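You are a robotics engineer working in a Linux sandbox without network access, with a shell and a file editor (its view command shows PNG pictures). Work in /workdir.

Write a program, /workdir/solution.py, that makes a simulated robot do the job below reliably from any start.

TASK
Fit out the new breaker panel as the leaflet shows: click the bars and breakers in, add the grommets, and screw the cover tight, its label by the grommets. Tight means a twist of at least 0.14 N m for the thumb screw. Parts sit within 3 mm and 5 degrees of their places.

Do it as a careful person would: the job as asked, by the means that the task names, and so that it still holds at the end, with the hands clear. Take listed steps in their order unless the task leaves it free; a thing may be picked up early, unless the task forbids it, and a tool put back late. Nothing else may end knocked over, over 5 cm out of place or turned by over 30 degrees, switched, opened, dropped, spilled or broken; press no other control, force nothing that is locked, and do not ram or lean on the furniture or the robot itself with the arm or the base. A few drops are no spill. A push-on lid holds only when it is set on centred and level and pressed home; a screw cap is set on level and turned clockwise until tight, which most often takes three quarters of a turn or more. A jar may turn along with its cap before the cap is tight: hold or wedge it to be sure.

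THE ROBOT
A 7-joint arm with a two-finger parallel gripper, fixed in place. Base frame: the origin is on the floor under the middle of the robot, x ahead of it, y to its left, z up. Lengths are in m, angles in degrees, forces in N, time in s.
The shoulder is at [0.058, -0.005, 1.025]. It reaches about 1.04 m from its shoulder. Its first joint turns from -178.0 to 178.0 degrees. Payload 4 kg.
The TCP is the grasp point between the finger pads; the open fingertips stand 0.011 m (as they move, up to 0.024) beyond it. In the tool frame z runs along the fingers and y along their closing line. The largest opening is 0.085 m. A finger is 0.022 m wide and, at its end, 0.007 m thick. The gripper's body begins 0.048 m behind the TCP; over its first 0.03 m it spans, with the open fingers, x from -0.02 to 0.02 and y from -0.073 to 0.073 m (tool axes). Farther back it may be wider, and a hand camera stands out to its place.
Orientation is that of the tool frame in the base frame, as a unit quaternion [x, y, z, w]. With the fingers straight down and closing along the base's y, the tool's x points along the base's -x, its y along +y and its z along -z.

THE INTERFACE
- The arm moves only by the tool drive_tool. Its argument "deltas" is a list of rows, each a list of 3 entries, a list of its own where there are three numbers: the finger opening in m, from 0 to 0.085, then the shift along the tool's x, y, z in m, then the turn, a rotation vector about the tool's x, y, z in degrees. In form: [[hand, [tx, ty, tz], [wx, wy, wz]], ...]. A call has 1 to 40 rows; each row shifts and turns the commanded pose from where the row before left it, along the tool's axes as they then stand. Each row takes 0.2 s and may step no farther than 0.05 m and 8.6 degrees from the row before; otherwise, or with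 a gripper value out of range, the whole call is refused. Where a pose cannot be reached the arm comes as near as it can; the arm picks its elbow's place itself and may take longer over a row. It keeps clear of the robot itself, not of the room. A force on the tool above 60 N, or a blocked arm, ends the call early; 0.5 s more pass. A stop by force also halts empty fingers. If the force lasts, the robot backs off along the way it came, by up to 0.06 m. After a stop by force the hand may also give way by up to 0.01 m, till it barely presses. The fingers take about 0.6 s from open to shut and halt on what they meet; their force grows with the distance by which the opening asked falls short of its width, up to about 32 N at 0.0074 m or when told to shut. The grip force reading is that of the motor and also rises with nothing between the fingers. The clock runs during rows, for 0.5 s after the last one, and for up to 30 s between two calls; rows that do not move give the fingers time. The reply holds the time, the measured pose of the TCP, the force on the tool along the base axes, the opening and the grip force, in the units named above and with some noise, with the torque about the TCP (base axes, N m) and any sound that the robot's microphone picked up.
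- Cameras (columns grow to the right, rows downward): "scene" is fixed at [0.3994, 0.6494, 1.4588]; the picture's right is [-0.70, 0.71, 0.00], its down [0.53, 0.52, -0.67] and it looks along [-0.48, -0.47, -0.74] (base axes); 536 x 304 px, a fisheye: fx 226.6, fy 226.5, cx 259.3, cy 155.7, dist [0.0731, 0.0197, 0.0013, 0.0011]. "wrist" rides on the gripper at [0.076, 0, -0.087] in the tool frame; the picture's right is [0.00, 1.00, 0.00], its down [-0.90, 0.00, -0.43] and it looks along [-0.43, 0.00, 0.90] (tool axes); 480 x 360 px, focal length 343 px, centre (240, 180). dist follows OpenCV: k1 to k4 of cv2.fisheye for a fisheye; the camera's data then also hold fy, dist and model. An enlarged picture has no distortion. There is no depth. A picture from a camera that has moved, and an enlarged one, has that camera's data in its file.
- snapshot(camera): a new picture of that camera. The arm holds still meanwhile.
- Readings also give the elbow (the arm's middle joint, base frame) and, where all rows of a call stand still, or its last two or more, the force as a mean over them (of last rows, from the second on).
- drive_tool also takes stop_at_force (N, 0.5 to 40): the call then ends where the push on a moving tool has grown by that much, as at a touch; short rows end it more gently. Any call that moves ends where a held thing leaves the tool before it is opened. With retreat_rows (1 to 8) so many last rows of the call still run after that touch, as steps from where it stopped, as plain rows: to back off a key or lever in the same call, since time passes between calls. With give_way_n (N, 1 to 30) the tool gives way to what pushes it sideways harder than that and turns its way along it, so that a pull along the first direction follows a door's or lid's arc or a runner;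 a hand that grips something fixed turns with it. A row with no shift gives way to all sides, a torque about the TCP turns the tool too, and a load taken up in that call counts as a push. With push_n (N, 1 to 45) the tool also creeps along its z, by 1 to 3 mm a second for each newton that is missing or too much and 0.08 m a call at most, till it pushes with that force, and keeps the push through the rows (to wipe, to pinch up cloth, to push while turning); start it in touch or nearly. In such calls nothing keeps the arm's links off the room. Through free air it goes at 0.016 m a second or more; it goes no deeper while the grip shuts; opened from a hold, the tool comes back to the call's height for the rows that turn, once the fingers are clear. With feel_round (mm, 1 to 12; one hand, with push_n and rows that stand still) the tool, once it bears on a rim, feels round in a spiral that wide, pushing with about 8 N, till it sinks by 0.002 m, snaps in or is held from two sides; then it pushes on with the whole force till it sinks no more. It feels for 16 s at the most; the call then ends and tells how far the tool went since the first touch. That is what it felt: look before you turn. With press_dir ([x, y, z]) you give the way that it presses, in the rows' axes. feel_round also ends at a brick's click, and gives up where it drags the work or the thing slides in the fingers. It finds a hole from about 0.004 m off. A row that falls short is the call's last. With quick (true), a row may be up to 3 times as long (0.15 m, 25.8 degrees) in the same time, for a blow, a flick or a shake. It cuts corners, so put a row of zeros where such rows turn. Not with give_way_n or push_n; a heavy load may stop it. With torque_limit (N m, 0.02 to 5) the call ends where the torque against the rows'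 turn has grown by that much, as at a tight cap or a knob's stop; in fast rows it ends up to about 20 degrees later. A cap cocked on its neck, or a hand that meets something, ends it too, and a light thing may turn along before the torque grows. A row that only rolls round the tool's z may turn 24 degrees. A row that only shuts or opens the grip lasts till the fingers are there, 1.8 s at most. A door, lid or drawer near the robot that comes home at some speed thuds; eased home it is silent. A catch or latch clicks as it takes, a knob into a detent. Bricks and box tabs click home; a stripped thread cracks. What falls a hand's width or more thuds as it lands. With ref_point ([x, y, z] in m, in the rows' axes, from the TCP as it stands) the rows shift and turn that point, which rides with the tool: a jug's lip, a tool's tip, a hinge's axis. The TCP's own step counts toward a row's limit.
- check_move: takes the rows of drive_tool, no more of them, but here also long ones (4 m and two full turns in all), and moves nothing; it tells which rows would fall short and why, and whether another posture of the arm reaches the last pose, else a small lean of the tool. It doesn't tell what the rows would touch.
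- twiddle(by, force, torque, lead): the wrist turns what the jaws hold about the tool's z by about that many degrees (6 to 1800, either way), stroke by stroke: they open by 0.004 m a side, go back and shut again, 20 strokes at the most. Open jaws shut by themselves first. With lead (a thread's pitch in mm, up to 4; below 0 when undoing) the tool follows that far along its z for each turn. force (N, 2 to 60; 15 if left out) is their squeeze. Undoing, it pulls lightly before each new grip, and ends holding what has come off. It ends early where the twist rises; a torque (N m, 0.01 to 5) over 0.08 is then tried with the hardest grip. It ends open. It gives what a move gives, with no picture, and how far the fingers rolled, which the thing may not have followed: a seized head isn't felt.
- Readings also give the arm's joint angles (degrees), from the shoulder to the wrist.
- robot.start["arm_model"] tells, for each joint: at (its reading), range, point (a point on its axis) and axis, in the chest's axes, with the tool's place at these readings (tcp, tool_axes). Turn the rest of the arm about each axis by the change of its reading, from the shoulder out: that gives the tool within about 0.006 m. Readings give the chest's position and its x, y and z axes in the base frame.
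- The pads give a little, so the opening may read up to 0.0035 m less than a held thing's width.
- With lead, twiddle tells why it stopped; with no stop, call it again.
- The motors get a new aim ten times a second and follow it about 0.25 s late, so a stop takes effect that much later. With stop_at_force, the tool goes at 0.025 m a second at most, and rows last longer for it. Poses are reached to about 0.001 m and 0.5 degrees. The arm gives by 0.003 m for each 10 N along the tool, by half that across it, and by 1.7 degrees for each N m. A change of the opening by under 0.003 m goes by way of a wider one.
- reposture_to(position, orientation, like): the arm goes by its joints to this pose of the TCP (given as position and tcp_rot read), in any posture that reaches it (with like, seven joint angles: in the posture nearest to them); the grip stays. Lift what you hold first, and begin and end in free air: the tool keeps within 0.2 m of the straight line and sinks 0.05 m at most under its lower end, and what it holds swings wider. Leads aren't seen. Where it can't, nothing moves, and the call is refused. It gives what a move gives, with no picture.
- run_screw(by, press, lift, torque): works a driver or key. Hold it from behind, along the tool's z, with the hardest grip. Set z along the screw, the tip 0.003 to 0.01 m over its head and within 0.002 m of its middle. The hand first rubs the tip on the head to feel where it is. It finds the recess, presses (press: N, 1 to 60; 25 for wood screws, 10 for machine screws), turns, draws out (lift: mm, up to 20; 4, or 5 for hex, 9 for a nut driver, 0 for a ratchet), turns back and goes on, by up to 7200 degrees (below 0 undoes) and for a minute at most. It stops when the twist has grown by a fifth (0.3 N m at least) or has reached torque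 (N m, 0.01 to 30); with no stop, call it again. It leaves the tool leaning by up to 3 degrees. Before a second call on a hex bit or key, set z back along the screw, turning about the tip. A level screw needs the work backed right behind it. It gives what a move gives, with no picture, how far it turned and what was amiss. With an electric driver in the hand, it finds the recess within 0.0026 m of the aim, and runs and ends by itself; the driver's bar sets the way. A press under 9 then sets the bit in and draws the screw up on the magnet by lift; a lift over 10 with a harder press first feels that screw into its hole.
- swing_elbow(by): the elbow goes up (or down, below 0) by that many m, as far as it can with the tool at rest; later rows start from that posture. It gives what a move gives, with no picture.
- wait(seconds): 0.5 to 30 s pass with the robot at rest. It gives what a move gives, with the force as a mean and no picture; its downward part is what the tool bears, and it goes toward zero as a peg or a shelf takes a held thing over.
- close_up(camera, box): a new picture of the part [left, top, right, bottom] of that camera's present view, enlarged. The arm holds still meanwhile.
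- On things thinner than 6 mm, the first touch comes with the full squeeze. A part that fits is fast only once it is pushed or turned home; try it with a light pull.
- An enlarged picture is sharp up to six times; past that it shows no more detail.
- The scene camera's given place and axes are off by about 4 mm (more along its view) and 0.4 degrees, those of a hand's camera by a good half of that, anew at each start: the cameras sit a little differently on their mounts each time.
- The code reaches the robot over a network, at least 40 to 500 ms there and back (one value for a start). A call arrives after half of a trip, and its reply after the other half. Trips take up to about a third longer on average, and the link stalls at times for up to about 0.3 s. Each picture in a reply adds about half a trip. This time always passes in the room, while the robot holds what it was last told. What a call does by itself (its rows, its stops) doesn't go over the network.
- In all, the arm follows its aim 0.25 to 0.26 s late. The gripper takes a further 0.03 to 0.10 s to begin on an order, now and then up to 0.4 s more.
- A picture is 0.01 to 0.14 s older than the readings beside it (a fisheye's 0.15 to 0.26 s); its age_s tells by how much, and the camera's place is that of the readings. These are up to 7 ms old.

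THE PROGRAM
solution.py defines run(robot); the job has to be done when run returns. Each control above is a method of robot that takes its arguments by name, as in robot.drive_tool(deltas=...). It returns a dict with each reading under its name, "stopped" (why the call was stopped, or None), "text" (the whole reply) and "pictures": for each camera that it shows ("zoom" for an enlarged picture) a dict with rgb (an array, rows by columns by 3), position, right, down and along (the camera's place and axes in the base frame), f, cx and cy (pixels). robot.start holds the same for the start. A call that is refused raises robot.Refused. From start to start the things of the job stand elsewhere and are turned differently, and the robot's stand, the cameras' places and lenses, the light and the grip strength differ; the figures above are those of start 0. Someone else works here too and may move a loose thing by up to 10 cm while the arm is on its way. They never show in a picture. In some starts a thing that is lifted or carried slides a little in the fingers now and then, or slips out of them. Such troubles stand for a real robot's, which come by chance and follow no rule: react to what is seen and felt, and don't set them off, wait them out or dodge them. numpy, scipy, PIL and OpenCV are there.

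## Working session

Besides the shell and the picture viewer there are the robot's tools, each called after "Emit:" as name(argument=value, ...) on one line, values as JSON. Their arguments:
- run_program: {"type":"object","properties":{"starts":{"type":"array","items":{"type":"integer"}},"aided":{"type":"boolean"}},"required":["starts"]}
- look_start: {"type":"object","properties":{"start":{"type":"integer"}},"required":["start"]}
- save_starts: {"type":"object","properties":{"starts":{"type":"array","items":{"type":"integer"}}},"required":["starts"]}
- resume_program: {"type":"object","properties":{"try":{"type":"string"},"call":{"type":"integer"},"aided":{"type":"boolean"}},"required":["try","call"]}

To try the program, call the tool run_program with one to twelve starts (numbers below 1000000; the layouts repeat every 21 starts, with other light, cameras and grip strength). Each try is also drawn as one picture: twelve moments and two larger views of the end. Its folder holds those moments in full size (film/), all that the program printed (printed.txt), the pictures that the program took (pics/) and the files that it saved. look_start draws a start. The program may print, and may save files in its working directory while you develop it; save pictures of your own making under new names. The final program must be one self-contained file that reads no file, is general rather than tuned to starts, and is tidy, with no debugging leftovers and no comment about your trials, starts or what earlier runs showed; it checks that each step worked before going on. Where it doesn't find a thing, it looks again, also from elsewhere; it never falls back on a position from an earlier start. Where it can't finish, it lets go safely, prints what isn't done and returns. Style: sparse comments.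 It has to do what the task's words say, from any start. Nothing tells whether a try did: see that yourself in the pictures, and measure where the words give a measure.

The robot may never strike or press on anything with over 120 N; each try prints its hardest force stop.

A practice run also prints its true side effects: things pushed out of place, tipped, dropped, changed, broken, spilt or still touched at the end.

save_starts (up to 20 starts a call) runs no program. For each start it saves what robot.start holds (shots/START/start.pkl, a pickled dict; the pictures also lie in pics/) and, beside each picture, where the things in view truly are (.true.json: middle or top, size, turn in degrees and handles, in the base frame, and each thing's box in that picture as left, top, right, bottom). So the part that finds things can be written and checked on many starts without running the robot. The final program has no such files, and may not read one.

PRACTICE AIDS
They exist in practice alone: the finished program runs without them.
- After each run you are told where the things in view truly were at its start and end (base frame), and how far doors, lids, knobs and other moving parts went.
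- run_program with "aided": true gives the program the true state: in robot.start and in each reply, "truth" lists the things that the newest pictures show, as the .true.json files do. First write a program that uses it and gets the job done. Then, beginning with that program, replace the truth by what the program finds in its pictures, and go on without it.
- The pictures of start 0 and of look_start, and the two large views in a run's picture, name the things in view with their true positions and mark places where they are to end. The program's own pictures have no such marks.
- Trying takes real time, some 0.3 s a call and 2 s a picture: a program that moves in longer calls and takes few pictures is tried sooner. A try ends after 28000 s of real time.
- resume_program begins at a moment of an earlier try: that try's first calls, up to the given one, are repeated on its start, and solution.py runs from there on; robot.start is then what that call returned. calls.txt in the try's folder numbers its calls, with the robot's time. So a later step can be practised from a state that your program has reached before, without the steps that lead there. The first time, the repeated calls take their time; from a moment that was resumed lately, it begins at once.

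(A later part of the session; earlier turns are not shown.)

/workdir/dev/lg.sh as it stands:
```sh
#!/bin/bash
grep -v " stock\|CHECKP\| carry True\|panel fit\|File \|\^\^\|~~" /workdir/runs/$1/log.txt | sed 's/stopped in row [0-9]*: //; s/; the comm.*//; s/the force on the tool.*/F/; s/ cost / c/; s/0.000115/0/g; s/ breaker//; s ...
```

```bash
cd /workdir/dev; ./lg.sh 025_start203 | tail -120 | cut -c1-220
```

```text
590 1271/513  twins 0.821 0.821
590 1271/513  review thumb screw 1 0.194 0.398 -0.704 -0.0538 [0.227 0.036 0]
590 1271/514  review thumb screw 1 0.00403 0 0 0 [0 0 0]
596 1280/514  slid 0 [0.5 -10.7 9.1] [-0.9 0.2 -0.5] F
605 1291/514  fixture screw strip 1.41 0.876 0.386 0.766 0.773
605 1291/515  review grommet 2 1.09 0.685 0.435 0.264 [-0.032 -0.049 0]
605 1291/515  review grommet 2 0.5 0.451 0.152 0.437 [-1.7 -1.3 0.0]
605 1291/515  review thumb screw 2 0.294 0.415 0.546 0.0475 [-1.3 -0.6 -0.0]
605 1291/515  review thumb screw 2 0.306 0.769 0.885 0.417 [-0.835 0.909 0]
605 1291/515  review thumb screw 2 0.343 0.245 0.535 0.0361 [0.105 -0.894 0]
605 1291/516  review thumb screw 2 0.282 0.745 0.904 0.439 [0.369 0.456 0]
605 1291/516  fixture cover rest 1.45 0.833 0.819 0.795 0.833
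605 1291/524 
    hunt cover [178.5 -93.0 50.9] [0.052 0.527 -0.848] [91.5 86.8 57.7 76.0 79.7] 9.61 
    hunt cover [178.6 -93.0 50.8] [0.052 0.527 -0.848] [91.6 86.8 57.8 75.7 78.9] 9.66 
    hunt cover [180.5 -104.5 69.5] [0.052 -0.528 0.848] [66.4 75.9 53.3 68.8 140.1] 9.77 
    hunt cover [180.5 -104.5 69.6] [-0.052 0.528 0.848] [66.6 74.5 52.6 66.0 131.6] 9.57
609 1305/533 
    hunt cover [178.3 -93.2 51.4] [0.053 0.528 -0.847] [86.6 86.9 56.7 67.6 76.4] 9.13 
    hunt cover [178.3 -93.2 51.3] [0.053 0.528 -0.847] [86.7 86.9 56.6 67.0 74.8] 9.08 
    hunt cover [180.3 -104.7 69.9] [-0.052 0.528 0.847] [63.1 76.9 52.3 60.5 135.5] 9.3 
    hunt cover [180.2 -104.7 70.0] [0.053 -0.528 0.848] [63.7 76.1 52.7 59.4 127.1] 9.19
609 1305/540 slide cover 75 0 0 [15.0 16.2 17.3 17.5 17.7] inf from [197.6 -195.7 6.9] [-1.1 22.0 0.0] [0.212 -0.012 -0.977] to [175.7 -71.6 51.4] 0.989
609 1305/546 slide cover 79 0 0 [15.0 16.3 17.8 17.8 17.9] 6.5 from [89.5 -108.3 53.4] [4.3 -82.9 0.0] [-0.271 0.448 -0.852] to [162.7 -144.5 51.4] 23.1
611 1330/547  inspect cover 0.928 0.72 0.499 [0.551 -0.278 0] -0.0233
611 1330/547  twins 0.794 0.794
617 1338/547  slid 0 [-0.7 -13.3 6.4] [0.3 0.3 -0.2] F
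626 1349/548  fixture screw strip 1.12 0.881 0.172 0.747 0.585
626 1349/548  review grommet 2 1.07 0.734 0.452 0.297 [0.093 -0.777 0]
626 1349/548  review grommet 2 0.79 0.485 -0.183 0.288 [0.103 -0.376 0]
626 1349/549  review thumb screw 2 0.315 0.309 0.77 0.181 [0.409 -0.337 0]
626 1349/549  review thumb screw 2 0.266 0.785 0.948 0.374 [-0.370 0.137 0]
626 1349/549  review thumb screw 2 0.355 0.294 0.487 0.0477 [-0.676 0.749 0]
626 1349/549  review thumb screw 2 0.29 0.76 0.878 0.391 [0.612 0.535 0]
626 1349/549  fixture cover rest 1.14 0.839 0.556 0.73 0.607
626 1349/554 
    hunt cover [177.9 -94.2 50.9] [0.055 0.525 -0.850] [89.6 86.1 57.7 75.0 88.2] 8.62 
    hunt cover [177.9 -94.2 50.9] [0.055 0.524 -0.850] [89.5 86.0 57.6 74.4 87.2] 8.62 
    hunt cover [179.8 -105.6 69.6] [0.054 -0.526 0.849] [66.1 73.2 52.9 66.5 149.2] 8.99 
    hunt cover [179.8 -105.6 69.6] [0.054 -0.526 0.849] [66.0 73.2 52.9 66.5 149.2] 8.97
630 1360/561 
    hunt cover [177.6 -94.1 51.3] [-0.054 -0.527 -0.848] [87.2 86.6 61.2 69.6 78.9] 8.7 
    hunt cover [177.6 -94.1 51.3] [-0.054 -0.527 -0.848] [87.2 86.6 61.3 69.6 78.9] 8.7 
    hunt cover [179.5 -105.6 69.8] [-0.054 0.528 0.848] [64.5 76.9 52.7 63.0 137.6] 8.88 
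    hunt cover [179.3 -105.5 69.8] [-0.053 0.525 0.850] [61.4 76.8 52.1 57.3 130.8] 8.86
630 1360/567 slide cover 83 0 0 [17.1 17.2 17.4 17.9 18.4] inf from [209.0 -193.5 9.0] [-1.0 22.0 0.0] [0.127 0.151 -0.980] to [173.8 -73.2 51.3] 1.88
630 1360/573 slide cover 79 0 0 [17.1 17.4 18.0 18.4 18.5] 8.73 from [90.2 -107.5 49.4] [3.9 -82.9 0.0] [0.253 0.396 -0.883] to [161.7 -145.3 51.3] 23.2
632 1382/573  inspect cover 0.909 0.599 0.547 [-0.110 -0.013 0] 0.0835
632 1382/574  twins 0.801 0.801
632 1382/574  review thumb screw 1 0.117 0.807 0.956 0.427 [-0.640 0.763 0]
637 1391/574  slid 0 [-0.8 -15.3 7.4] [2.1 2.4 0.4] F
646 1402/575  fixture screw strip 1.36 0.843 -0.119 0.687 0.57
646 1402/575  review grommet 2 1.1 0.711 0.232 0.305 [0.9 -1.1 0.0]
646 1402/575  review grommet 2 0.105 0.588 -0.871 0.0678 [0.614 0.145 0]
646 1402/575  review thumb screw 2 0.298 0.343 0.556 0.0853 [-0.598 0.097 0]
646 1402/576  review thumb screw 2 0.31 0.739 0.87 0.335 [-0.081 0.293 0]
646 1402/576  review thumb screw 2 0.383 0.329 0.503 0.0033 [1.2 0.3 0.0]
646 1402/576  review thumb screw 2 0.319 0.752 0.861 0.324 [0.2 1.7 0.0]
646 1402/576  fixture cover rest 1.42 0.858 0.369 0.759 0.746
646 1402/584 
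    hunt cover [178.4 -94.3 51.4] [0.054 0.525 -0.849] [86.1 88.0 60.9 68.9 79.7] 8.35 
    hunt cover [178.4 -94.3 51.4] [0.054 0.525 -0.849] [86.2 88.0 60.9 68.3 78.1] 8.36 
    hunt cover [180.2 -105.7 69.9] [-0.053 0.526 0.849] [65.2 80.5 53.9 66.4 143.4] 8.76 
    hunt cover [178.3 -94.3 50.6] [0.057 0.489 -0.870] [68.1 86.4 52.7 55.8 83.3] 5.2
650 1416/596 
    hunt cover [178.4 -94.4 51.0] [0.055 0.524 -0.850] [84.1 87.6 60.4 64.9 76.0] 8.36 
    hunt cover [178.4 -94.4 51.0] [0.055 0.524 -0.850] [83.9 87.6 60.3 64.8 76.2] 8.35 
    hunt cover [180.4 -105.9 69.6] [0.055 -0.525 0.849] [64.3 80.5 53.3 61.5 129.5] 8.55 
    hunt cover [180.4 -105.8 69.7] [0.055 -0.525 0.849] [63.9 80.5 53.3 60.7 128.3] 8.47
650 1416/602 slide cover 74 0 0 [15.0 16.3 16.9 17.0 17.3] inf from [210.4 -193.9 9.5] [-1.0 22.0 0.0] [0.347 0.084 -0.934] to [174.6 -73.5 51.0] 1.88
650 1416/607 slide cover 72 0 0 [14.5 16.4 17.5 17.5 17.6] 6.5 from [103.4 -108.7 54.8] [4.0 -82.9 0.0] [0.084 0.614 -0.785] to [164.7 -151.3 51.0] 22.4
652 1444/607  inspect cover 0.964 0.77 0.492 [0.067 -0.133 0] 0.267
652 1444/608  twins 0.783 0.783
658 1454/608  slid 0 [5.3 -83.1 0.5] [-0.3 -0.4 0.3] 
667 1466/609  fixture screw strip 1.31 0.872 0.142 0.739 0.66
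667 1466/609  review grommet 2 1.14 0.768 0.495 0.421 [0.7 -1.0 0.0]
667 1466/609  review thumb screw 2 0.306 0.427 0.525 0.0329 [-1.3 -0.2 0.0]
667 1466/609  review thumb screw 2 0.306 0.792 0.848 0.353 [0.029 0.467 0]
667 1466/610  review thumb screw 2 0.355 0.292 0.571 0.00822 [-1.1 1.0 -0.0]
667 1466/610  review thumb screw 2 0.306 0.791 0.85 0.346 [0.7 1.3 0.0]
667 1466/610  fixture cover rest 1.47 0.859 0.608 0.778 0.833
667 1466/618 
    hunt cover [179.0 -94.6 51.2] [0.055 0.522 -0.851] [90.0 87.8 60.3 74.6 82.0] 8.03 
    hunt cover [179.0 -94.6 51.2] [0.055 0.523 -0.851] [89.4 87.8 60.4 72.0 77.9] 8.07 
    hunt cover [178.9 -94.6 51.1] [0.055 0.523 -0.851] [89.3 87.8 60.9 71.9 77.7] 8.14 
    hunt cover [180.9 -106.0 69.8] [-0.055 0.524 0.850] [66.3 80.1 55.6 66.4 132.8] 8.38
671 1480/627 
    hunt cover [178.7 -94.9 51.2] [0.055 0.524 -0.850] [91.3 86.1 57.0 76.3 78.9] 8.01 
    hunt cover [178.7 -94.9 51.2] [0.055 0.524 -0.850] [91.2 86.1 57.0 76.2 78.9] 8.01 
    hunt cover [178.7 -94.9 51.1] [0.055 0.524 -0.850] [91.7 86.1 57.1 76.0 77.9] 8.1 
    hunt cover [180.6 -106.3 69.8] [0.055 -0.524 0.850] [67.8 78.6 54.1 70.1 129.8] 8.14
671 1480/635 slide cover 82 0 0 [14.9 16.4 16.6 16.9 16.9] inf from [210.1 -196.5 8.2] [-1.0 22.0 0.0] [0.190 0.116 -0.975] to [175.0 -74.0 51.2] 1.88
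671 1480/644 slide cover 81 0 0 [15.2 16.7 16.7 16.8 17.3] 6.5 from [91.2 -110.8 52.7] [3.7 -82.9 0.0] [0.181 0.252 -0.951] to [162.7 -146.1 51.2] 23.1
673 1509/644  inspect cover 0.875 0.847 0.52 [-0.094 -0.266 0] 0.119
673 1509/644  twins 0.895 0.895
678 1517/644  slid 0.2 [0.2 -8.1 5.3] [-0.5 0.4 1.9] F
687 1528/645  fixture screw strip 1.31 0.839 0.13 0.723 0.612
687 1528/645  review grommet 2 0.863 0.742 0.442 0.322 [0.124 -0.701 0]
687 1528/646  review grommet 2 0.137 0.519 0.129 0.372 [0.0 1.6 0.0]
687 1528/646  review thumb screw 2 0.335 0.342 0.525 0.119 [-1.2 -0.6 0.0]
687 1528/646  review thumb screw 2 0.282 0.803 0.908 0.494 [0.163 0.424 0]
687 1528/646  review thumb screw 2 0.359 0.282 0.637 0.0259 [0.664 -0.879 0]
687 1528/646  review thumb screw 2 0.302 0.752 0.945 0.46 [1.0 1.1 0.0]
687 1528/647  fixture cover rest 1.48 0.843 0.662 0.75 0.815
687 1528/652 
    hunt cover [179.2 -95.0 51.0] [0.055 0.522 -0.851] [90.2 87.8 59.7 74.9 83.3] 7.96 
    hunt cover [179.2 -95.0 51.0] [0.055 0.522 -0.851] [90.2 87.8 59.7 74.6 82.8] 7.97 
    hunt cover [181.2 -106.4 69.7] [0.055 -0.524 0.850] [67.4 79.1 55.1 69.2 139.5] 8.21 
    hunt cover [181.2 -106.4 69.7] [0.055 -0.524 0.850] [65.3 79.2 54.9 67.3 143.6] 8.14
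691 1540/660 
    hunt cover [179.3 -95.4 51.2] [0.056 0.522 -0.851] [87.2 87.3 57.1 67.0 74.0] 7.45 
    hunt cover [179.3 -95.4 51.2] [0.056 0.522 -0.851] [86.9 87.3 56.9 67.0 74.4] 7.43 
    hunt cover [179.2 -95.4 51.2] [0.055 0.522 -0.851] [87.1 87.3 57.2 67.0 74.0] 7.58 
    hunt cover [181.2 -106.7 69.9] [0.056 -0.523 0.851] [63.2 80.1 53.1 59.2 123.3] 7.55
691 1540/666 slide cover 79 0 0 [15.0 16.4 16.9 17.0 17.2] inf from [210.6 -195.3 6.9] [-1.0 22.0 0.0] [0.218 0.004 -0.976] to [175.5 -74.4 51.2] 1.88
691 1540/672 slide cover 77 0 0 [14.8 16.4 16.6 16.8 16.9] 6.5 from [91.8 -109.3 55.3] [3.7 -82.9 0.0] [0.235 0.606 -0.760] to [163.3 -146.6 51.2] 23.1
693 1564/672  inspect cover 0.911 0.886 0.517 [-0.115 0.351 0] 0.00277
693 1564/673  twins 0.818 0.818
693 1564/673  review thumb screw 1 0.137 0.318 -0.658 0.0505 [-1.8 -0.5 -0.0]
697 1571/673  slid 0.1 [0.1 -8.6 4.3] [0.9 1.1 1.0] F
```

```bash
cd /workdir/dev; ./lg.sh 025_start203 | grep -v "review\|fixture\|hunt\|twins" | sed -n '/FILLED 14/,$p' | head -60 | cut -c1-220; cat ../runs/025_start203/printed.txt | tail -30 | cut -c1-300
```

```text
381 634/103 FILLED 14
389 646/105  measure cover 0.883 0.965 0.726 [-0.284 0.075 -0.087] [0.085 0.005 -0.062]
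389 646/112 slide cover 4 0 0 [4.0 6.3 12.7 13.9] 1.81 from [291.2 11.8 15.2] [-6.0 -57.7 0.0] [0.574 0.393 -0.718] to [330.1 -38.7 25.2] 12.7
391 656/112  inspect cover 0.817 0.937 0.753 [-0.845 0.681 0] 0.00615
397 666/113  slid 0.2 [-5.6 -58.8 2.4] [0.6 1.1 1.9] 
406 677/122 
410 690/128 
410 690/132 slide cover 20 0 0 [3.3 3.5 4.6 4.8 5.5] 1.07 from [286.5 -33.9 11.6] [1.5 -38.0 0.0] [0.494 0.302 -0.816] to [333.5 -56.1 22.5] 8.3
412 704/133  inspect cover 0.938 0.869 0.753 [0.059 -0.129 0] 0.0509
418 714/133  slid 0.1 [1.1 -40.2 1.0] [-0.7 1.5 0.1] 
427 725/139 
431 735/145 
431 735/149 slide cover 48 0.072 0.004 [4.3 4.5 4.5 5.2 5.2] 2.54 from [342.3 -103.8 5.9] [49.5 49.5 0.0] [0.778 0.085 -0.623] to [364.9 5.3 16.1] 20
433 747/150  inspect cover 0.906 0.906 0.758 [-0.528 0.942 0] 0.0584
437 754/150  slid 71.6 [17.3 -0.6 -1.7] [0.1 -0.1 0.1] F
445 765/158 
449 776/164 
449 776/165 move cover [-400.0 -25.0 6.6] c10.2 w 0.008 hold [-41.4 52.0 35.7] [0.793 0 -0.609] lean 52 52.5
451 786/166  inspect cover 0.894 0.958 0.757 [-0.383 0.086 0] 0.00546
456 792/166  grip 8.2 [0.157 -0.279 -0.257] [0.090 0.180 0.250]
456 792/172  carry None [0.090 0.180 0.250] None 
456 792/178  carry None [0.090 0.180 0.250] None 
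456 792/181  carry None [0.090 0.180 0.250] None 
456 792/186  carry None [0.090 0.180 0.250] None 
456 792/186 MISHAP there is no way to carry the cover
456 792/192  carry None [0.090 0.180 0.250] None 
456 792/195  carry None [0.090 0.180 0.250] None 
456 792/199  carry None [0.090 0.180 0.250] None 
456 792/202  carry None [0.090 0.180 0.250] None 
456 792/205  carry None [0.090 0.180 0.250] None 
456 792/208  carry None [0.090 0.180 0.250] None 
456 792/211  carry None [0.090 0.180 0.250] None 
456 792/212  carry None [0.090 0.180 0.250] None 
465 834/218 
469 844/225 
469 844/230   no way 10.2 0.008 [-41.4 52.0 35.7] [-0.9 87.2 -0.0 17.2 45.5 38.4 -61.2] [62.6 74.4 0.0 45.5 42.1 93.9 -132.9] 0.931 0
469 844/233   no way 10.3 0.008 [-41.4 52.0 35.7] [-0.9 87.2 -0.0 17.2 45.5 38.4 -61.2] [69.9 59.9 0.0 83.9 59.0 65.8 -140.4] 0.931 0.199
469 844/236   no way 11.2 0.008 [-41.4 52.0 35.7] [-0.9 87.2 -0.0 17.2 45.5 38.4 -61.2] [12.6 69.7 0.0 57.1 -32.7 95.9 147.0] 0.931 0.445
469 844/240   no way 11.4 0.008 [-41.4 52.0 35.7] [-0.9 87.2 -0.0 17.2 45.5 38.4 -61.2] [6.3 57.0 0.0 92.9 -51.3 68.5 150.5] 0.931 0.573
469 844/247 slide cover 31 0.072 0.004 [5.7 6.9 7.0 7.0 7.2] 1.33 from [360.6 -103.1 4.4] [21.2 21.2 0.0] [0.776 0.136 -0.615] to [351.0 -24.1 14.5] 20
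471 874/247  inspect cover 0.944 0.938 0.749 [-0.823 0.395 0] 0.0156
476 883/248  slid 72.4 [15.6 -2.0 -1.8] [2.0 0.0 1.8] F
484 893/257 
488 906/265 
488 906/266 move cover [-400.0 -25.0 6.6] c8.08 w 0.008 hold [-33.5 52.0 29.6] [0.793 0 -0.609] lean 52.5 52.5
490 918/267  inspect cover 0.947 0.945 0.756 [-0.505 0.390 0] 0.0415
495 925/268  grip 7.8 [-0.658 0.295 -0.147] [0.040 -0.940 0.4]
496 931/268  carry False [0.2 0.6 -1.5] [0.152 0.155 0.157 0.157 0.151 0.0485] the held thing left the tool
496 931/268  DROP cover [52.3 -34.8 145.0] 0 thud, thud, thud, thud
497 932/268 MISHAP the cover slipped out of the fingers
502 938/275 
506 950/285 
511 966/296 
515 980/316 
519 1004/346 
519 1004/353 slide cover 78 0 0 [16.0 16.0 17.2 17.3 18.2] inf from [351.4 -148.3 13.4] [-21.9 1.7 0.0] [0.544 0.179 -0.820] to [166.0 -63.3 57.8] -2.21
519 1004/362 slide cover 78 0 0 [17.0 17.5 17.6 18.3 18.4] 7.62 from [138.2 -73.7 72.6] [-12.2 -82.1 0.0] [0.335 0.192 -0.923] to [163.9 -138.6 57.8] 17.5
521 1038/362  inspect cover 0.916 0.795 0.439 [0.079 -0.257 0] 0.0129
526 1048/363  slid 0 [-12.0 -82.3 3.1] [0.2 -0.2 -0.2] 
535 1058/374 
Stopped: the cover could not be fitted.
Not done: grommet not fitted, cover not fitted, thumb screw not fitted, thumb screw not fitted, thumb screw not fitted, thumb screw not fitted.
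```

View /workdir/runs/025_start203/film.png

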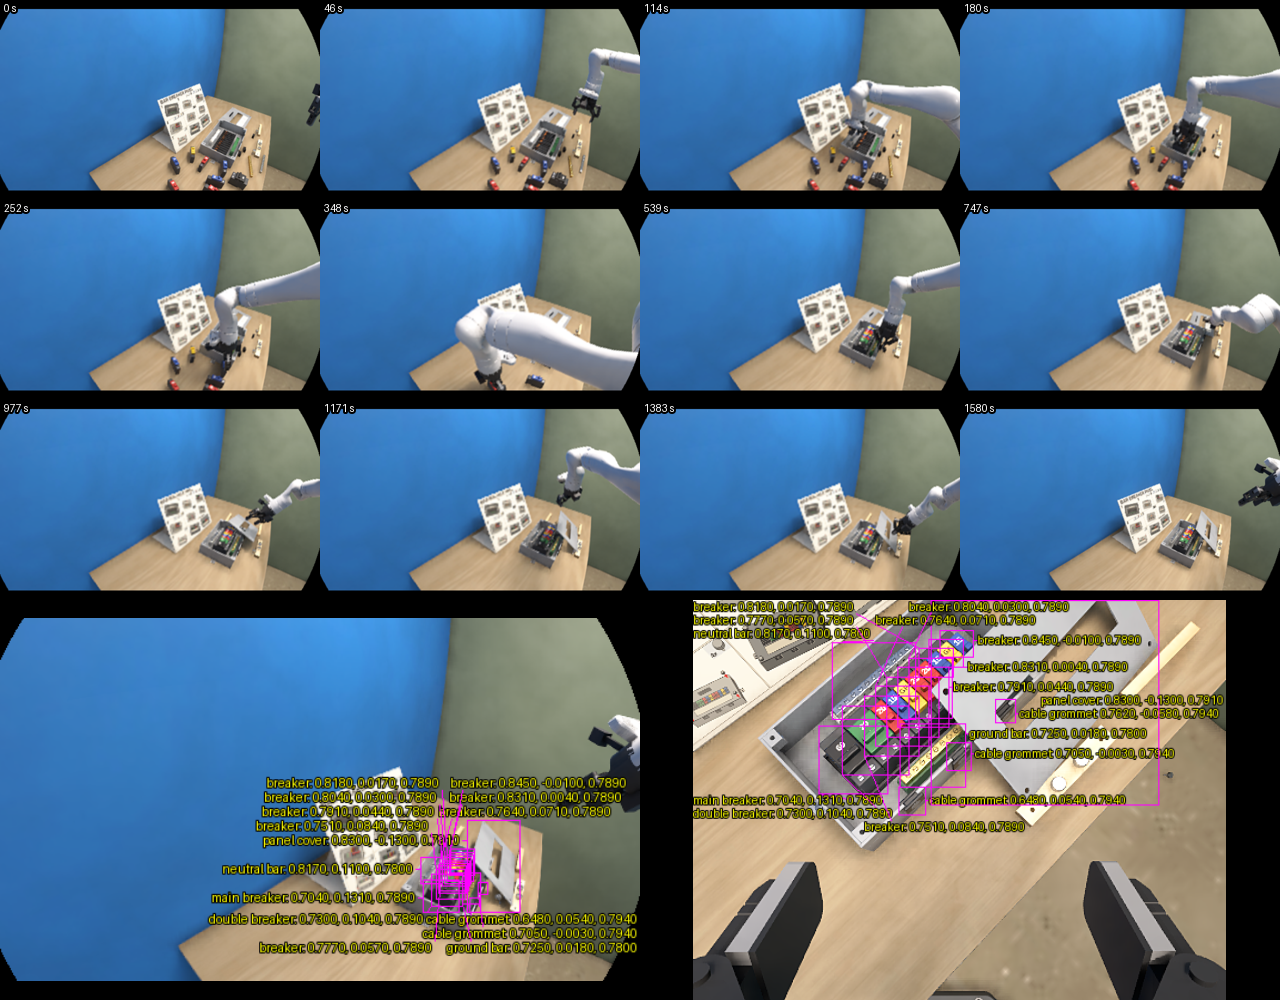

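```bash
cd /workdir/dev; for n in $(seq 200 211); do echo "== $n (layout $((n%21)))"; ./lg.sh 025_start$n | grep  "move cover\|slide cover\|DROP\|MISHAP\|slid " | cut -c1-150 | head -22; done
```

```text
== 200 (layout 11)
418 828/225  slid 13.8 [40.9 -41.8 -0.1] [0.7 -0.6 -0.7] 
454 896/252 slide cover 122 0.07 0.004 [1.6 1.8 1.9 1.9 2.7] 0.456 from [330.4 -75.6 23.3] [-49.5 -49.5 0.0] [0.561 0.243 -0.792] to [324.8 -148.0 30.
461 914/252  slid 61.4 [-31.4 -29.7 3.5] [0.4 0.9 0.1] the held thing left t
473 938/281 slide cover 169 0.07 0.004 [1.2 1.2 1.2 1.2 1.2] 0.314 from [307.2 -118.8 20.1] [-49.5 -49.5 0.0] [0.486 0.123 -0.865] to [307.3 -177.6 30
481 972/282  slid 70.3 [-49.4 -49.9 -0.1] [-0.3 -0.4 1.3] 
493 997/302 move cover final c1.98 w 0.008 hold [-12.0 52.0 29.6] [0.609 0 -0.793] lean 31.4 37.5
617 1209/322 MISHAP the thumb screw is not in its place
== 201 (layout 12)
61 181/77  slid 13.4 [-42.0 -42.5 0.3] [0 -0.2 0.3] 
350 757/148 slide cover 228 0.045 0.004 [2.2 2.4 2.4 2.4 2.7] 0.812 from [263.5 33.9 13.5] [0.0 -70.0 0.0] [0.219 0.372 -0.902] to [394.3 -25.5 24.3] 
356 781/148  slid 45.2 [0.1 -69.6 0.5] [0.2 -0.5 -0.9] 
368 806/162 move cover final c2.04 w 0.008 hold [-16.1 52.0 30.1] [0.707 0 -0.707] lean 45.3 45
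== 202 (layout 13)
58 173/76  slid 12.1 [-42.7 -42.3 0.6] [0.1 0.5 -1.1] 
346 770/154  slid 13.5 [29.3 -0.1 0.5] [0.1 0.4 0.1] 
382 844/172 move cover [-400.0 100.0 6.6] c6.66 w 0.008 hold [-24.6 52.0 28.2] [0.866 0 -0.5] lean 58.7 60
403 889/174 move cover final c1.43 w 0.008 hold [-4.8 52.0 31.8] [0.259 0 -0.966] lean 14.8 15
461 1002/180 MISHAP the thumb screw is not in its place
== 203 (layout 14)
389 646/112 slide cover 4 0 0 [4.0 6.3 12.7 13.9] 1.81 from [291.2 11.8 15.2] [-6.0 -57.7 0.0] [0.574 0.393 -0.718] to [330.1 -38.7 25.2] 12.7
397 666/113  slid 0.2 [-5.6 -58.8 2.4] [0.6 1.1 1.9] 
410 690/132 slide cover 20 0 0 [3.3 3.5 4.6 4.8 5.5] 1.07 from [286.5 -33.9 11.6] [1.5 -38.0 0.0] [0.494 0.302 -0.816] to [333.5 -56.1 22.5] 8.3
418 714/133  slid 0.1 [1.1 -40.2 1.0] [-0.7 1.5 0.1] 
431 735/149 slide cover 48 0.072 0.004 [4.3 4.5 4.5 5.2 5.2] 2.54 from [342.3 -103.8 5.9] [49.5 49.5 0.0] [0.778 0.085 -0.623] to [364.9 5.3 16.1] 20
437 754/150  slid 71.6 [17.3 -0.6 -1.7] [0.1 -0.1 0.1] F
449 776/165 move cover [-400.0 -25.0 6.6] c10.2 w 0.008 hold [-41.4 52.0 35.7] [0.793 0 -0.609] lean 52 52.5
456 792/186 MISHAP there is no way to carry the cover
469 844/247 slide cover 31 0.072 0.004 [5.7 6.9 7.0 7.0 7.2] 1.33 from [360.6 -103.1 4.4] [21.2 21.2 0.0] [0.776 0.136 -0.615] to [351.0 -24.1 14.5] 2
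476 883/248  slid 72.4 [15.6 -2.0 -1.8] [2.0 0.0 1.8] F
488 906/266 move cover [-400.0 -25.0 6.6] c8.08 w 0.008 hold [-33.5 52.0 29.6] [0.793 0 -0.609] lean 52.5 52.5
496 931/268  DROP cover [52.3 -34.8 145.0] 0 thud, thud, thud, thud
497 932/268 MISHAP the cover slipped out of the fingers
519 1004/353 slide cover 78 0 0 [16.0 16.0 17.2 17.3 18.2] inf from [351.4 -148.3 13.4] [-21.9 1.7 0.0] [0.544 0.179 -0.820] to [166.0 -63.3 57.8] -2.
519 1004/362 slide cover 78 0 0 [17.0 17.5 17.6 18.3 18.4] 7.62 from [138.2 -73.7 72.6] [-12.2 -82.1 0.0] [0.335 0.192 -0.923] to [163.9 -138.6 57.8] 
526 1048/363  slid 0 [-12.0 -82.3 3.1] [0.2 -0.2 -0.2] 
548 1100/418 slide cover 61 0 0 [17.9 18.3 18.3 18.4 18.5] inf from [362.9 -151.3 16.5] [-22.0 1.0 0.0] [0.6 0.167 -0.782] to [168.2 -73.7 52.7] -2.09
548 1100/426 slide cover 71 0 0 [17.4 17.5 17.9 18.2 18.6] 9.81 from [176.2 -80.7 51.0] [-8.8 -82.5 0.0] [0.057 0.633 -0.772] to [176.5 -161.7 52.7] 5
555 1143/427  slid 0 [-8.7 -82.7 1.1] [0.1 0.7 0] 
568 1174/467 slide cover 86 0 0 [14.9 15.7 16.0 16.7 16.8] inf from [200.8 -198.8 6.7] [-1.6 21.9 0.0] [0.202 0.065 -0.977] to [176.0 -74.6 51.9] 0.99
568 1174/475 slide cover 77 0 0 [14.6 16.0 17.2 17.3 17.5] 6.83 from [117.4 -111.9 47.2] [6.0 -82.8 0.0] [0.099 0.190 -0.977] to [169.6 -159.5 51.9] 2
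575 1216/476  slid 0.1 [-1.8 -5.4 4.1] [1.1 2.6 -0.5] F
== 204 (layout 15)
347 580/93 move cover final c3.04 w 0.008 hold [-16.1 52.0 30.1] [0.707 0 -0.707] lean 45.1 45
== 205 (layout 16)
364 647/98 move cover final c1.2 w 0.008 hold [-4.3 52.0 29.9] [0.259 0 -0.966] lean 15 15
== 206 (layout 17)
252 487/106  DROP red [-343.0 62.5 131.1] 0.0333 
253 489/106 MISHAP the red slipped out of the fingers
435 830/164  slid 23.7 [1.5 -59.8 0.0] [0.1 0.8 3.7] 
476 913/186 move cover final c1.61 w 0.008 hold [-6.7 52.0 30.1] [0.383 0 -0.924] lean 22.4 22.5
509 970/191  DROP thumb screw [-68.8 -131.2 95.9] 0.0075 
510 972/191 MISHAP the thumb screw slipped out of the fingers
570 1101/221 MISHAP the thumb screw was missed
667 1294/260  DROP thumb screw [49.6 -133.4 98.7] 0.0074 
668 1295/260 MISHAP the thumb screw slipped out of the fingers
696 1378/300 MISHAP the thumb screw is not where it was
== 207 (layout 18)
30 87/51 MISHAP the neutral bar is not where it was
362 617/115 move cover final c1.3 w 0.008 hold [-4.3 52.0 29.9] [0.259 0 -0.966] lean 14.9 15
== 208 (layout 19)
39 104/54 MISHAP the neutral bar was missed
363 664/124 slide cover 90 0.072 0.004 [2.4 2.4 2.9 2.9 3.2] 0.889 from [311.1 -153.2 12.8] [0.0 30.0 0.0] [0.081 0.604 -0.793] to [418.7 -117.5 30.6]
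370 684/125  slid 71.4 [-0.1 29.3 1.8] [0.9 0.3 1.1] 
382 707/141 move cover [-400.0 -25.0 6.6] c6.44 w 0.008 hold [31.9 52.0 28.4] [-0.793 0 -0.609] lean 47.7 52.5
403 754/143 move cover final c0.736 w 0.008 hold [-4.8 52.0 31.8] [0.259 0 -0.966] lean 15.1 15
== 209 (layout 20)
79 161/66 MISHAP the main is not where it was
364 618/112 move cover final c1.89 w 0.008 hold [-9.3 52.0 30.1] [0.5 0 -0.866] lean 30 30
== 210 (layout 0)
377 776/109 slide cover 50 0.045 0.004 [8.0 8.5 8.7 8.9 9.2] inf from [408.9 -186.5 19.0] [-0.0 30.0 0.0] [0.676 0.211 -0.706] to [357.1 -28.6 30.5] -
377 776/113 slide cover 40 0.045 0.004 [8.0 8.5 8.7 9.2 10.2] 6.5 from [408.9 -186.5 19.0] [-70.0 0.0 0.0] [0.676 0.211 -0.706] to [380.9 -66.9 30.5] 
384 800/113  slid 45.3 [-69.7 1.1 1.9] [-0.2 0.2 -2.5] 
396 826/132 slide cover 96 0.072 0.004 [2.0 2.1 2.1 2.2 2.4] 1.09 from [296.1 -113.6 9.9] [-30.0 0.0 0.0] [0.265 0.657 -0.706] to [365.3 -100.3 30.6] 
403 851/133  slid 71.7 [-28.6 -0.6 1.0] [0.1 0.8 -1.9] 
415 876/150 move cover [-400.0 -25.0 6.6] c6.62 w 0.008 hold [24.6 52.0 28.2] [-0.866 0 -0.5] lean 60 60
436 929/153 move cover final c1.04 w 0.008 hold [-6.7 52.0 30.1] [0.383 0 -0.924] lean 23 22.5
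501 1049/159 MISHAP the thumb screw is not in its place
== 211 (layout 1)
147 285/71  DROP yellow [-181.8 44.1 128.4] 0.0329 
148 287/71 MISHAP the yellow slipped out of the fingers
249 465/95  DROP yellow [-16.1 -2.8 142.5] 0.0333 
250 466/95 MISHAP the yellow slipped out of the fingers
353 646/122  DROP grommet [-80.7 -93.3 91.7] 0.0023 
354 648/122 MISHAP the grommet slipped out of the fingers
420 783/158  slid 13.6 [-42.6 -41.4 1.0] [0.4 -1.2 3.4] 
461 861/182 slide cover 62 0 0 [8.9 9.3 9.9 10.1 10.6] 2.9 from [340.2 -1.4 13.2] [-45.2 -69.6 0.0] [0.632 0.209 -0.747] to [335.9 -83.0 24.3] 18.2
469 880/183  slid 0 [-46.1 -67.9 1.1] [2.3 -0.1 0.7] 
482 903/202 slide cover 28 0 0 [4.9 5.9 6.5 8.0 8.2] 1.72 from [412.6 -29.4 24.5] [-36.8 9.4 0.0] [0.655 0.402 -0.640] to [312.0 -63.3 13.1] 7.92
490 931/203  slid 0.1 [-36.7 8.6 3.2] [0.4 -0.5 0.1] 
503 959/226 slide cover 33 0 0 [4.2 4.4 5.3 5.4 5.4] 0.852 from [404.5 -19.0 25.1] [-56.8 11.8 0.0] [0.752 0.282 -0.596] to [289.1 -55.5 13.0] 12.1
510 984/227  slid 0.1 [-53.9 13.0 6.3] [-0.1 -2.2 3.4] 
523 1010/250 slide cover 43 0 0 [4.1 4.3 4.4 5.2 5.3] 0.83 from [404.2 -18.9 19.3] [-56.8 12.0 0.0] [0.581 0.562 -0.589] to [289.0 -55.9 13.1] 12.1
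531 1038/251  slid 0.1 [-53.1 8.4 4.1] [-2.5 -1.4 2.5] 
544 1062/273 slide cover 35 0 0 [3.5 4.0 4.1 4.4 5.1] 1.69 from [322.9 30.3 16.1] [-3.2 -21.8 0.0] [0.480 0.446 -0.756] to [337.2 -72.7 13.1] 2.47
551 1086/274  slid 0 [-2.6 -20.4 3.2] [2.4 -0.1 3.4] 
564 1112/293 move cover [-400.0 50.0 6.6] c7.35 w 0.008 hold [-31.9 52.0 28.4] [0.793 0 -0.609] lean 52.4 52.5
585 1159/296 move cover final c0.659 w 0.008 hold [-2.2 52.0 31.1] [0.131 0 -0.991] lean 7.59 7.5
637 1244/302  DROP thumb screw [102.8 -131.3 104.2] 0.0065 
638 1246/302 MISHAP the thumb screw slipped out of the fingers
696 1380/362  slid 12.2 [22.4 16.3 -0.7] [0.7 0.6 -0.2] 
```

```bash
cd /workdir/dev; for n in 200 202 210 204 209; do echo "== $n (layout $((n%21)))"; ./lg.sh 025_start$n | sed -n '/FILLED 15/,/FILLED 19/p' | grep  "move thumb\|in hand\|lower\|felt\|verify\|MISHAP\|holes" | sed 's/thumb screw//' | cut -c1-150 | head -28; done
```

```text
== 200 (layout 11)
517 1045/306 move  final c0.664 w 0.019 hold [-0.2 0.2 43.7] [0.183 -0.183 -0.966] lean 15 15
527 1064/307  in hand  0.72 0.717 [0.024 -0.094 0.084] [0 0.050 0]
534 1072/307  lower [0.5 0.5 8.0] [-0.2 0 0.9]  F
535 1076/307  felt [0.537 -0.783 -0.176] [-0.4 -0.9 1.3] 
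539 1080/308  verify 0.835 -0.096 0.465 [-0.006 -0.012 0.593] [0.402 0.113 0]
539 1080/308 move  final c1.77 w 0.019 hold [-9.2 -2.5 39.9] [0.683 0.183 -0.707] lean 45 45
550 1101/309  in hand  0.674 0.822 [0.192 0.113 -0.036] [0 -0.049 0]
557 1110/309  lower [0.095 0.247 -0.303] [0 -0.1 0.5]  F
561 1114/309  verify 0.743 -0.0526 0.454 [0.2 -0.1 1.3] [0.044 0.374 0.008]
561 1114/310 move  final c0.489 w 0.019 hold [7.0 -7.0 41.1] [-0.183 0.183 -0.966] lean 15 15
571 1130/311  in hand  0.755 0.785 [-0.033 -0.126 0.131] [0 0.052 0]
578 1139/311  lower [0.289 -0.015 -0.167] [0.2 0.1 0.2]  F
582 1144/311  verify 0.717 0.291 0.407 [-0.077 -0.202 0.069] [0.374 -0.148 0]
582 1144/319 move  [-259.9 -115.1 16.1] c10.9 w 0.019 hold [7.8 2.1 -0.7] [-0.483 -0.129 0.866] lean 30 60
592 1172/320  in hand  0.571 0.574 [0.007 -0.009 -0.045] [0 -0.024 0]
595 1177/320  lower [-0.6 0.4 -2.5] [-0.1 0.3 0.8]  F
598 1181/321 move  final c3.35 w 0.019 hold [18.8 5.0 35.6] [-0.683 -0.183 -0.707] lean 45 45
608 1198/321  in hand  0.704 0.705 [0.2 -0.0 -3.0] [0 -0.021 0]
613 1205/321  lower [0.9 0.1 2.5] [2.2 -0.4 -0.4]  F
617 1209/322  verify 0.25 -0.609 0.139 [0.1 0.0 2.2] [-0.006 0.132 0]
617 1209/322 MISHAP the  is not in its place
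== 202 (layout 13)
425 933/178 move  final c0.235 w 0.019 hold [-4.3 2.5 41.3] [0 0 -1.0] lean 0 0
434 953/179  in hand  0.693 0.718 [-0.133 -0.036 -0.099] [0 0.007 0]
441 964/179  lower [0.546 -0.404 0.188] [0.2 -0.5 1.1]  F
445 969/179  verify 0.745 -0.0277 0.263 [0.006 0.260 0.297] [-0.441 0.160 0]
445 969/179 move  final c2.16 w 0.019 hold [-0.0 -11.1 42.6] [0 0.5 -0.866] lean 30 30
455 993/180  in hand  0.738 0.91 [-0.6 -0.3 -6.0] [-0.001 0.134 0]
457 997/180  lower [0.369 0.357 -0.6] [-0.5 -0.5 0.5]  F
461 1002/180  verify 0.211 -0.597 0.00975 [0.011 0.085 0.324] [-0.112 0.016 -0.001]
461 1002/180 MISHAP the  is not in its place
474 1062/242 move  final c1.33 w 0.019 hold [-2.4 -4.2 41.6] [0.250 0.433 -0.866] lean 30 30
484 1101/243  in hand  0.809 0.935 [-1.0 -0.5 -6.1] [0 0.224 0]
491 1112/243  lower [0.1 0.6 1.8] [0.3 -0.3 0.3]  F
495 1117/243  verify 0.742 0.415 0.334 [-0.0 0.1 -1.0] [-0.113 -0.019 0]
495 1117/245 move  final c0.243 w 0.019 hold [2.5 4.3 39.3] [0 0 -1.0] lean 0 0
506 1137/245  in hand  0.659 0.674 [0.067 0.067 -0.042] [0 -0.011 0]
513 1148/245  lower [0.031 0.109 0.362] [-0.1 -0.1 1.0]  F
517 1153/246  verify 0.797 0.121 0.308 [0.141 -0.268 0.386] [0.554 0.034 -0.001]
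== 210 (layout 0)
458 974/157 move  final c0.155 w 0.019 hold [-3.5 3.5 39.3] [0 0 -1.0] lean 0 0
468 994/157  in hand  0.777 0.805 [0.002 0.511 -0.255] [0 -0.031 0]
475 1005/158  lower [-0.3 0.6 8.4] [-0.8 -0.9 -0.4]  F
476 1009/158  felt [0.373 -0.287 0.451] [-0.2 -0.9 1.6] 
480 1014/158  verify 0.771 -0.249 0.265 [0.227 0.017 -0.482] [0.052 0.353 -0.002]
480 1014/158 move  final c2.14 w 0.019 hold [2.5 -9.2 39.9] [-0.183 0.683 -0.707] lean 45 45
490 1032/159  in hand  0.783 0.929 [0.3 1.3 -8.8] [-0.001 -0.229 -0.001]
497 1044/159  lower [-1.7 0.9 -3.4] [-0.5 0.4 0.7]  F
501 1049/159  verify 0.254 -0.447 0.176 [0.021 0.039 0.410] [-0.071 0.032 0.001]
501 1049/159 MISHAP the  is not in its place
510 1071/176 move  final c1.88 w 0.019 hold [-4.8 -8.3 39.9] [0.354 0.612 -0.707] lean 45 45
521 1101/177  in hand  0.738 0.748 [0.9 0.2 -5.9] [0 -0.156 0]
527 1110/177  lower [-0.4 0.4 2.8] [-0.7 0.9 -1.5]  F
528 1117/177  felt [-0.9 0.6 1.2] [-0.7 0.5 2.2] 
532 1122/177  verify 0.815 0.0659 0.416 [-0.043 0.255 -0.448] [-0.488 0.074 0.001]
532 1122/178 move  final c0.827 w 0.019 hold [7.0 -7.0 41.1] [-0.183 0.183 -0.966] lean 15 15
543 1142/179  in hand  0.809 0.836 [-0.7 -1.1 -2.6] [0 0.230 0]
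550 1153/179  lower [0.023 0.339 0.384] [-0.1 2.1 0.5]  F
554 1158/179  verify 0.745 0.151 0.331 [-0.023 -0.158 -0.216] [0.290 -0.096 0.001]
== 204 (layout 15)
367 625/97 move  final c0.185 w 0.019 hold [-3.5 3.5 39.3] [0 0 -1.0] lean 0 0
378 642/98  in hand  0.821 0.835 [-0.010 0.006 -0.110] [0 0.076 0]
385 650/98  lower [-0.2 -0.4 8.5] [-0.5 -0.9 0.1]  F
386 655/98  felt [0.4 0.064 0.933] [0.7 -0.2 2.2] 
390 660/98  verify 0.706 -0.0567 0.213 [-0.003 -0.136 0.104] [0.284 0.078 -0.005]
390 660/99 move  final c2.09 w 0.019 hold [5.6 -1.5 43.3] [-0.483 0.129 -0.866] lean 30 30
401 680/100  in hand  0.682 0.745 [-0.546 -0.319 0.115] [0 0.102 0]
408 688/100  lower [0.8 1.3 -0.1] [2.3 0.0 -0.8]  F
412 693/100  verify 0.799 0.435 0.368 [0.2 -0.1 -1.2] [0.182 0.204 0.025]
412 693/101 move  final c0.612 w 0.019 hold [-0.3 0.1 43.7] [0.250 -0.067 -0.966] lean 15 15
422 708/101  in hand  0.617 0.722 [-0.008 0.525 0.783] [0 0.053 0]
425 713/101  lower [-0.4 1.8 -1.5] [2.8 0.9 0.5]  F
429 717/101  verify 0.879 0.0947 0.382 [0.170 -0.004 0.902] [-0.105 0.175 0]
429 717/102 move  final c0.53 w 0.019 hold [4.3 2.5 43.3] [0 0 -1.0] lean 0 0
440 738/103  in hand  0.782 0.805 [-0.077 0.137 0.171] [0 -0.005 0]
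444 742/103  lower [-0.3 0.2 7.1] [0.5 0.4 0.9]  F
445 747/103  felt [0.147 -0.890 -0.676] [-0.3 -0.1 1.7] 
449 751/103  verify 0.804 0.218 0.267 [-0.178 -0.219 0.512] [0.423 -0.207 0.005]
== 209 (layout 20)
383 649/115 move  final c0.455 w 0.019 hold [-0.1 -0.3 43.7] [0.129 0.224 -0.966] lean 15 15
394 666/116  in hand  0.832 0.771 [-0.228 0.391 0.146] [0 0.072 0]
401 674/116  lower [0.5 1.0 8.2] [-0.2 -0.6 0.5]  F
402 679/116  felt [0.856 -0.430 -0.009] [0.4 -0.0 1.9] 
406 683/116  verify 0.802 0.169 0.525 [0.066 0.073 -0.912] [-0.214 0.045 0.002]
406 683/117 move  final c0.398 w 0.019 hold [-0.1 0.2 41.7] [-0.129 0.224 -0.966] lean 15 15
417 700/118  in hand  0.786 0.805 [0.106 0.190 -0.069] [0 -0.006 0]
424 709/118  lower [-0.8 -0.4 -1.0] [-2.5 0.2 -1.6]  F
428 713/118  verify 0.744 -0.00948 0.368 [0.013 -0.061 -0.461] [0.131 0.061 0.001]
428 713/118 move  final c0.239 w 0.019 hold [0.0 5.0 43.3] [0 0 -1.0] lean 0 0
437 727/119  in hand  0.752 0.753 [0.104 -0.105 -0.015] [0 0.043 0]
444 735/119  lower [-0.162 0.977 -0.122] [-0.7 -0.8 -0.4]  F
448 739/119  verify 0.887 -0.0987 0.324 [0.298 0.257 0.422] [-0.378 0.279 0.007]
448 739/120 move  final c0.404 w 0.019 hold [2.5 4.3 39.3] [0 0 -1.0] lean 0 0
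458 758/120  in hand  0.673 0.713 [-0.283 0 -0.168] [0 -0.052 0]
463 764/120  lower [0.487 0.645 0.219] [0.6 -0.5 0.4]  F
467 769/121  verify 0.792 0.34 0.276 [0.048 0.024 -0.369] [-0.151 0.207 0]
```

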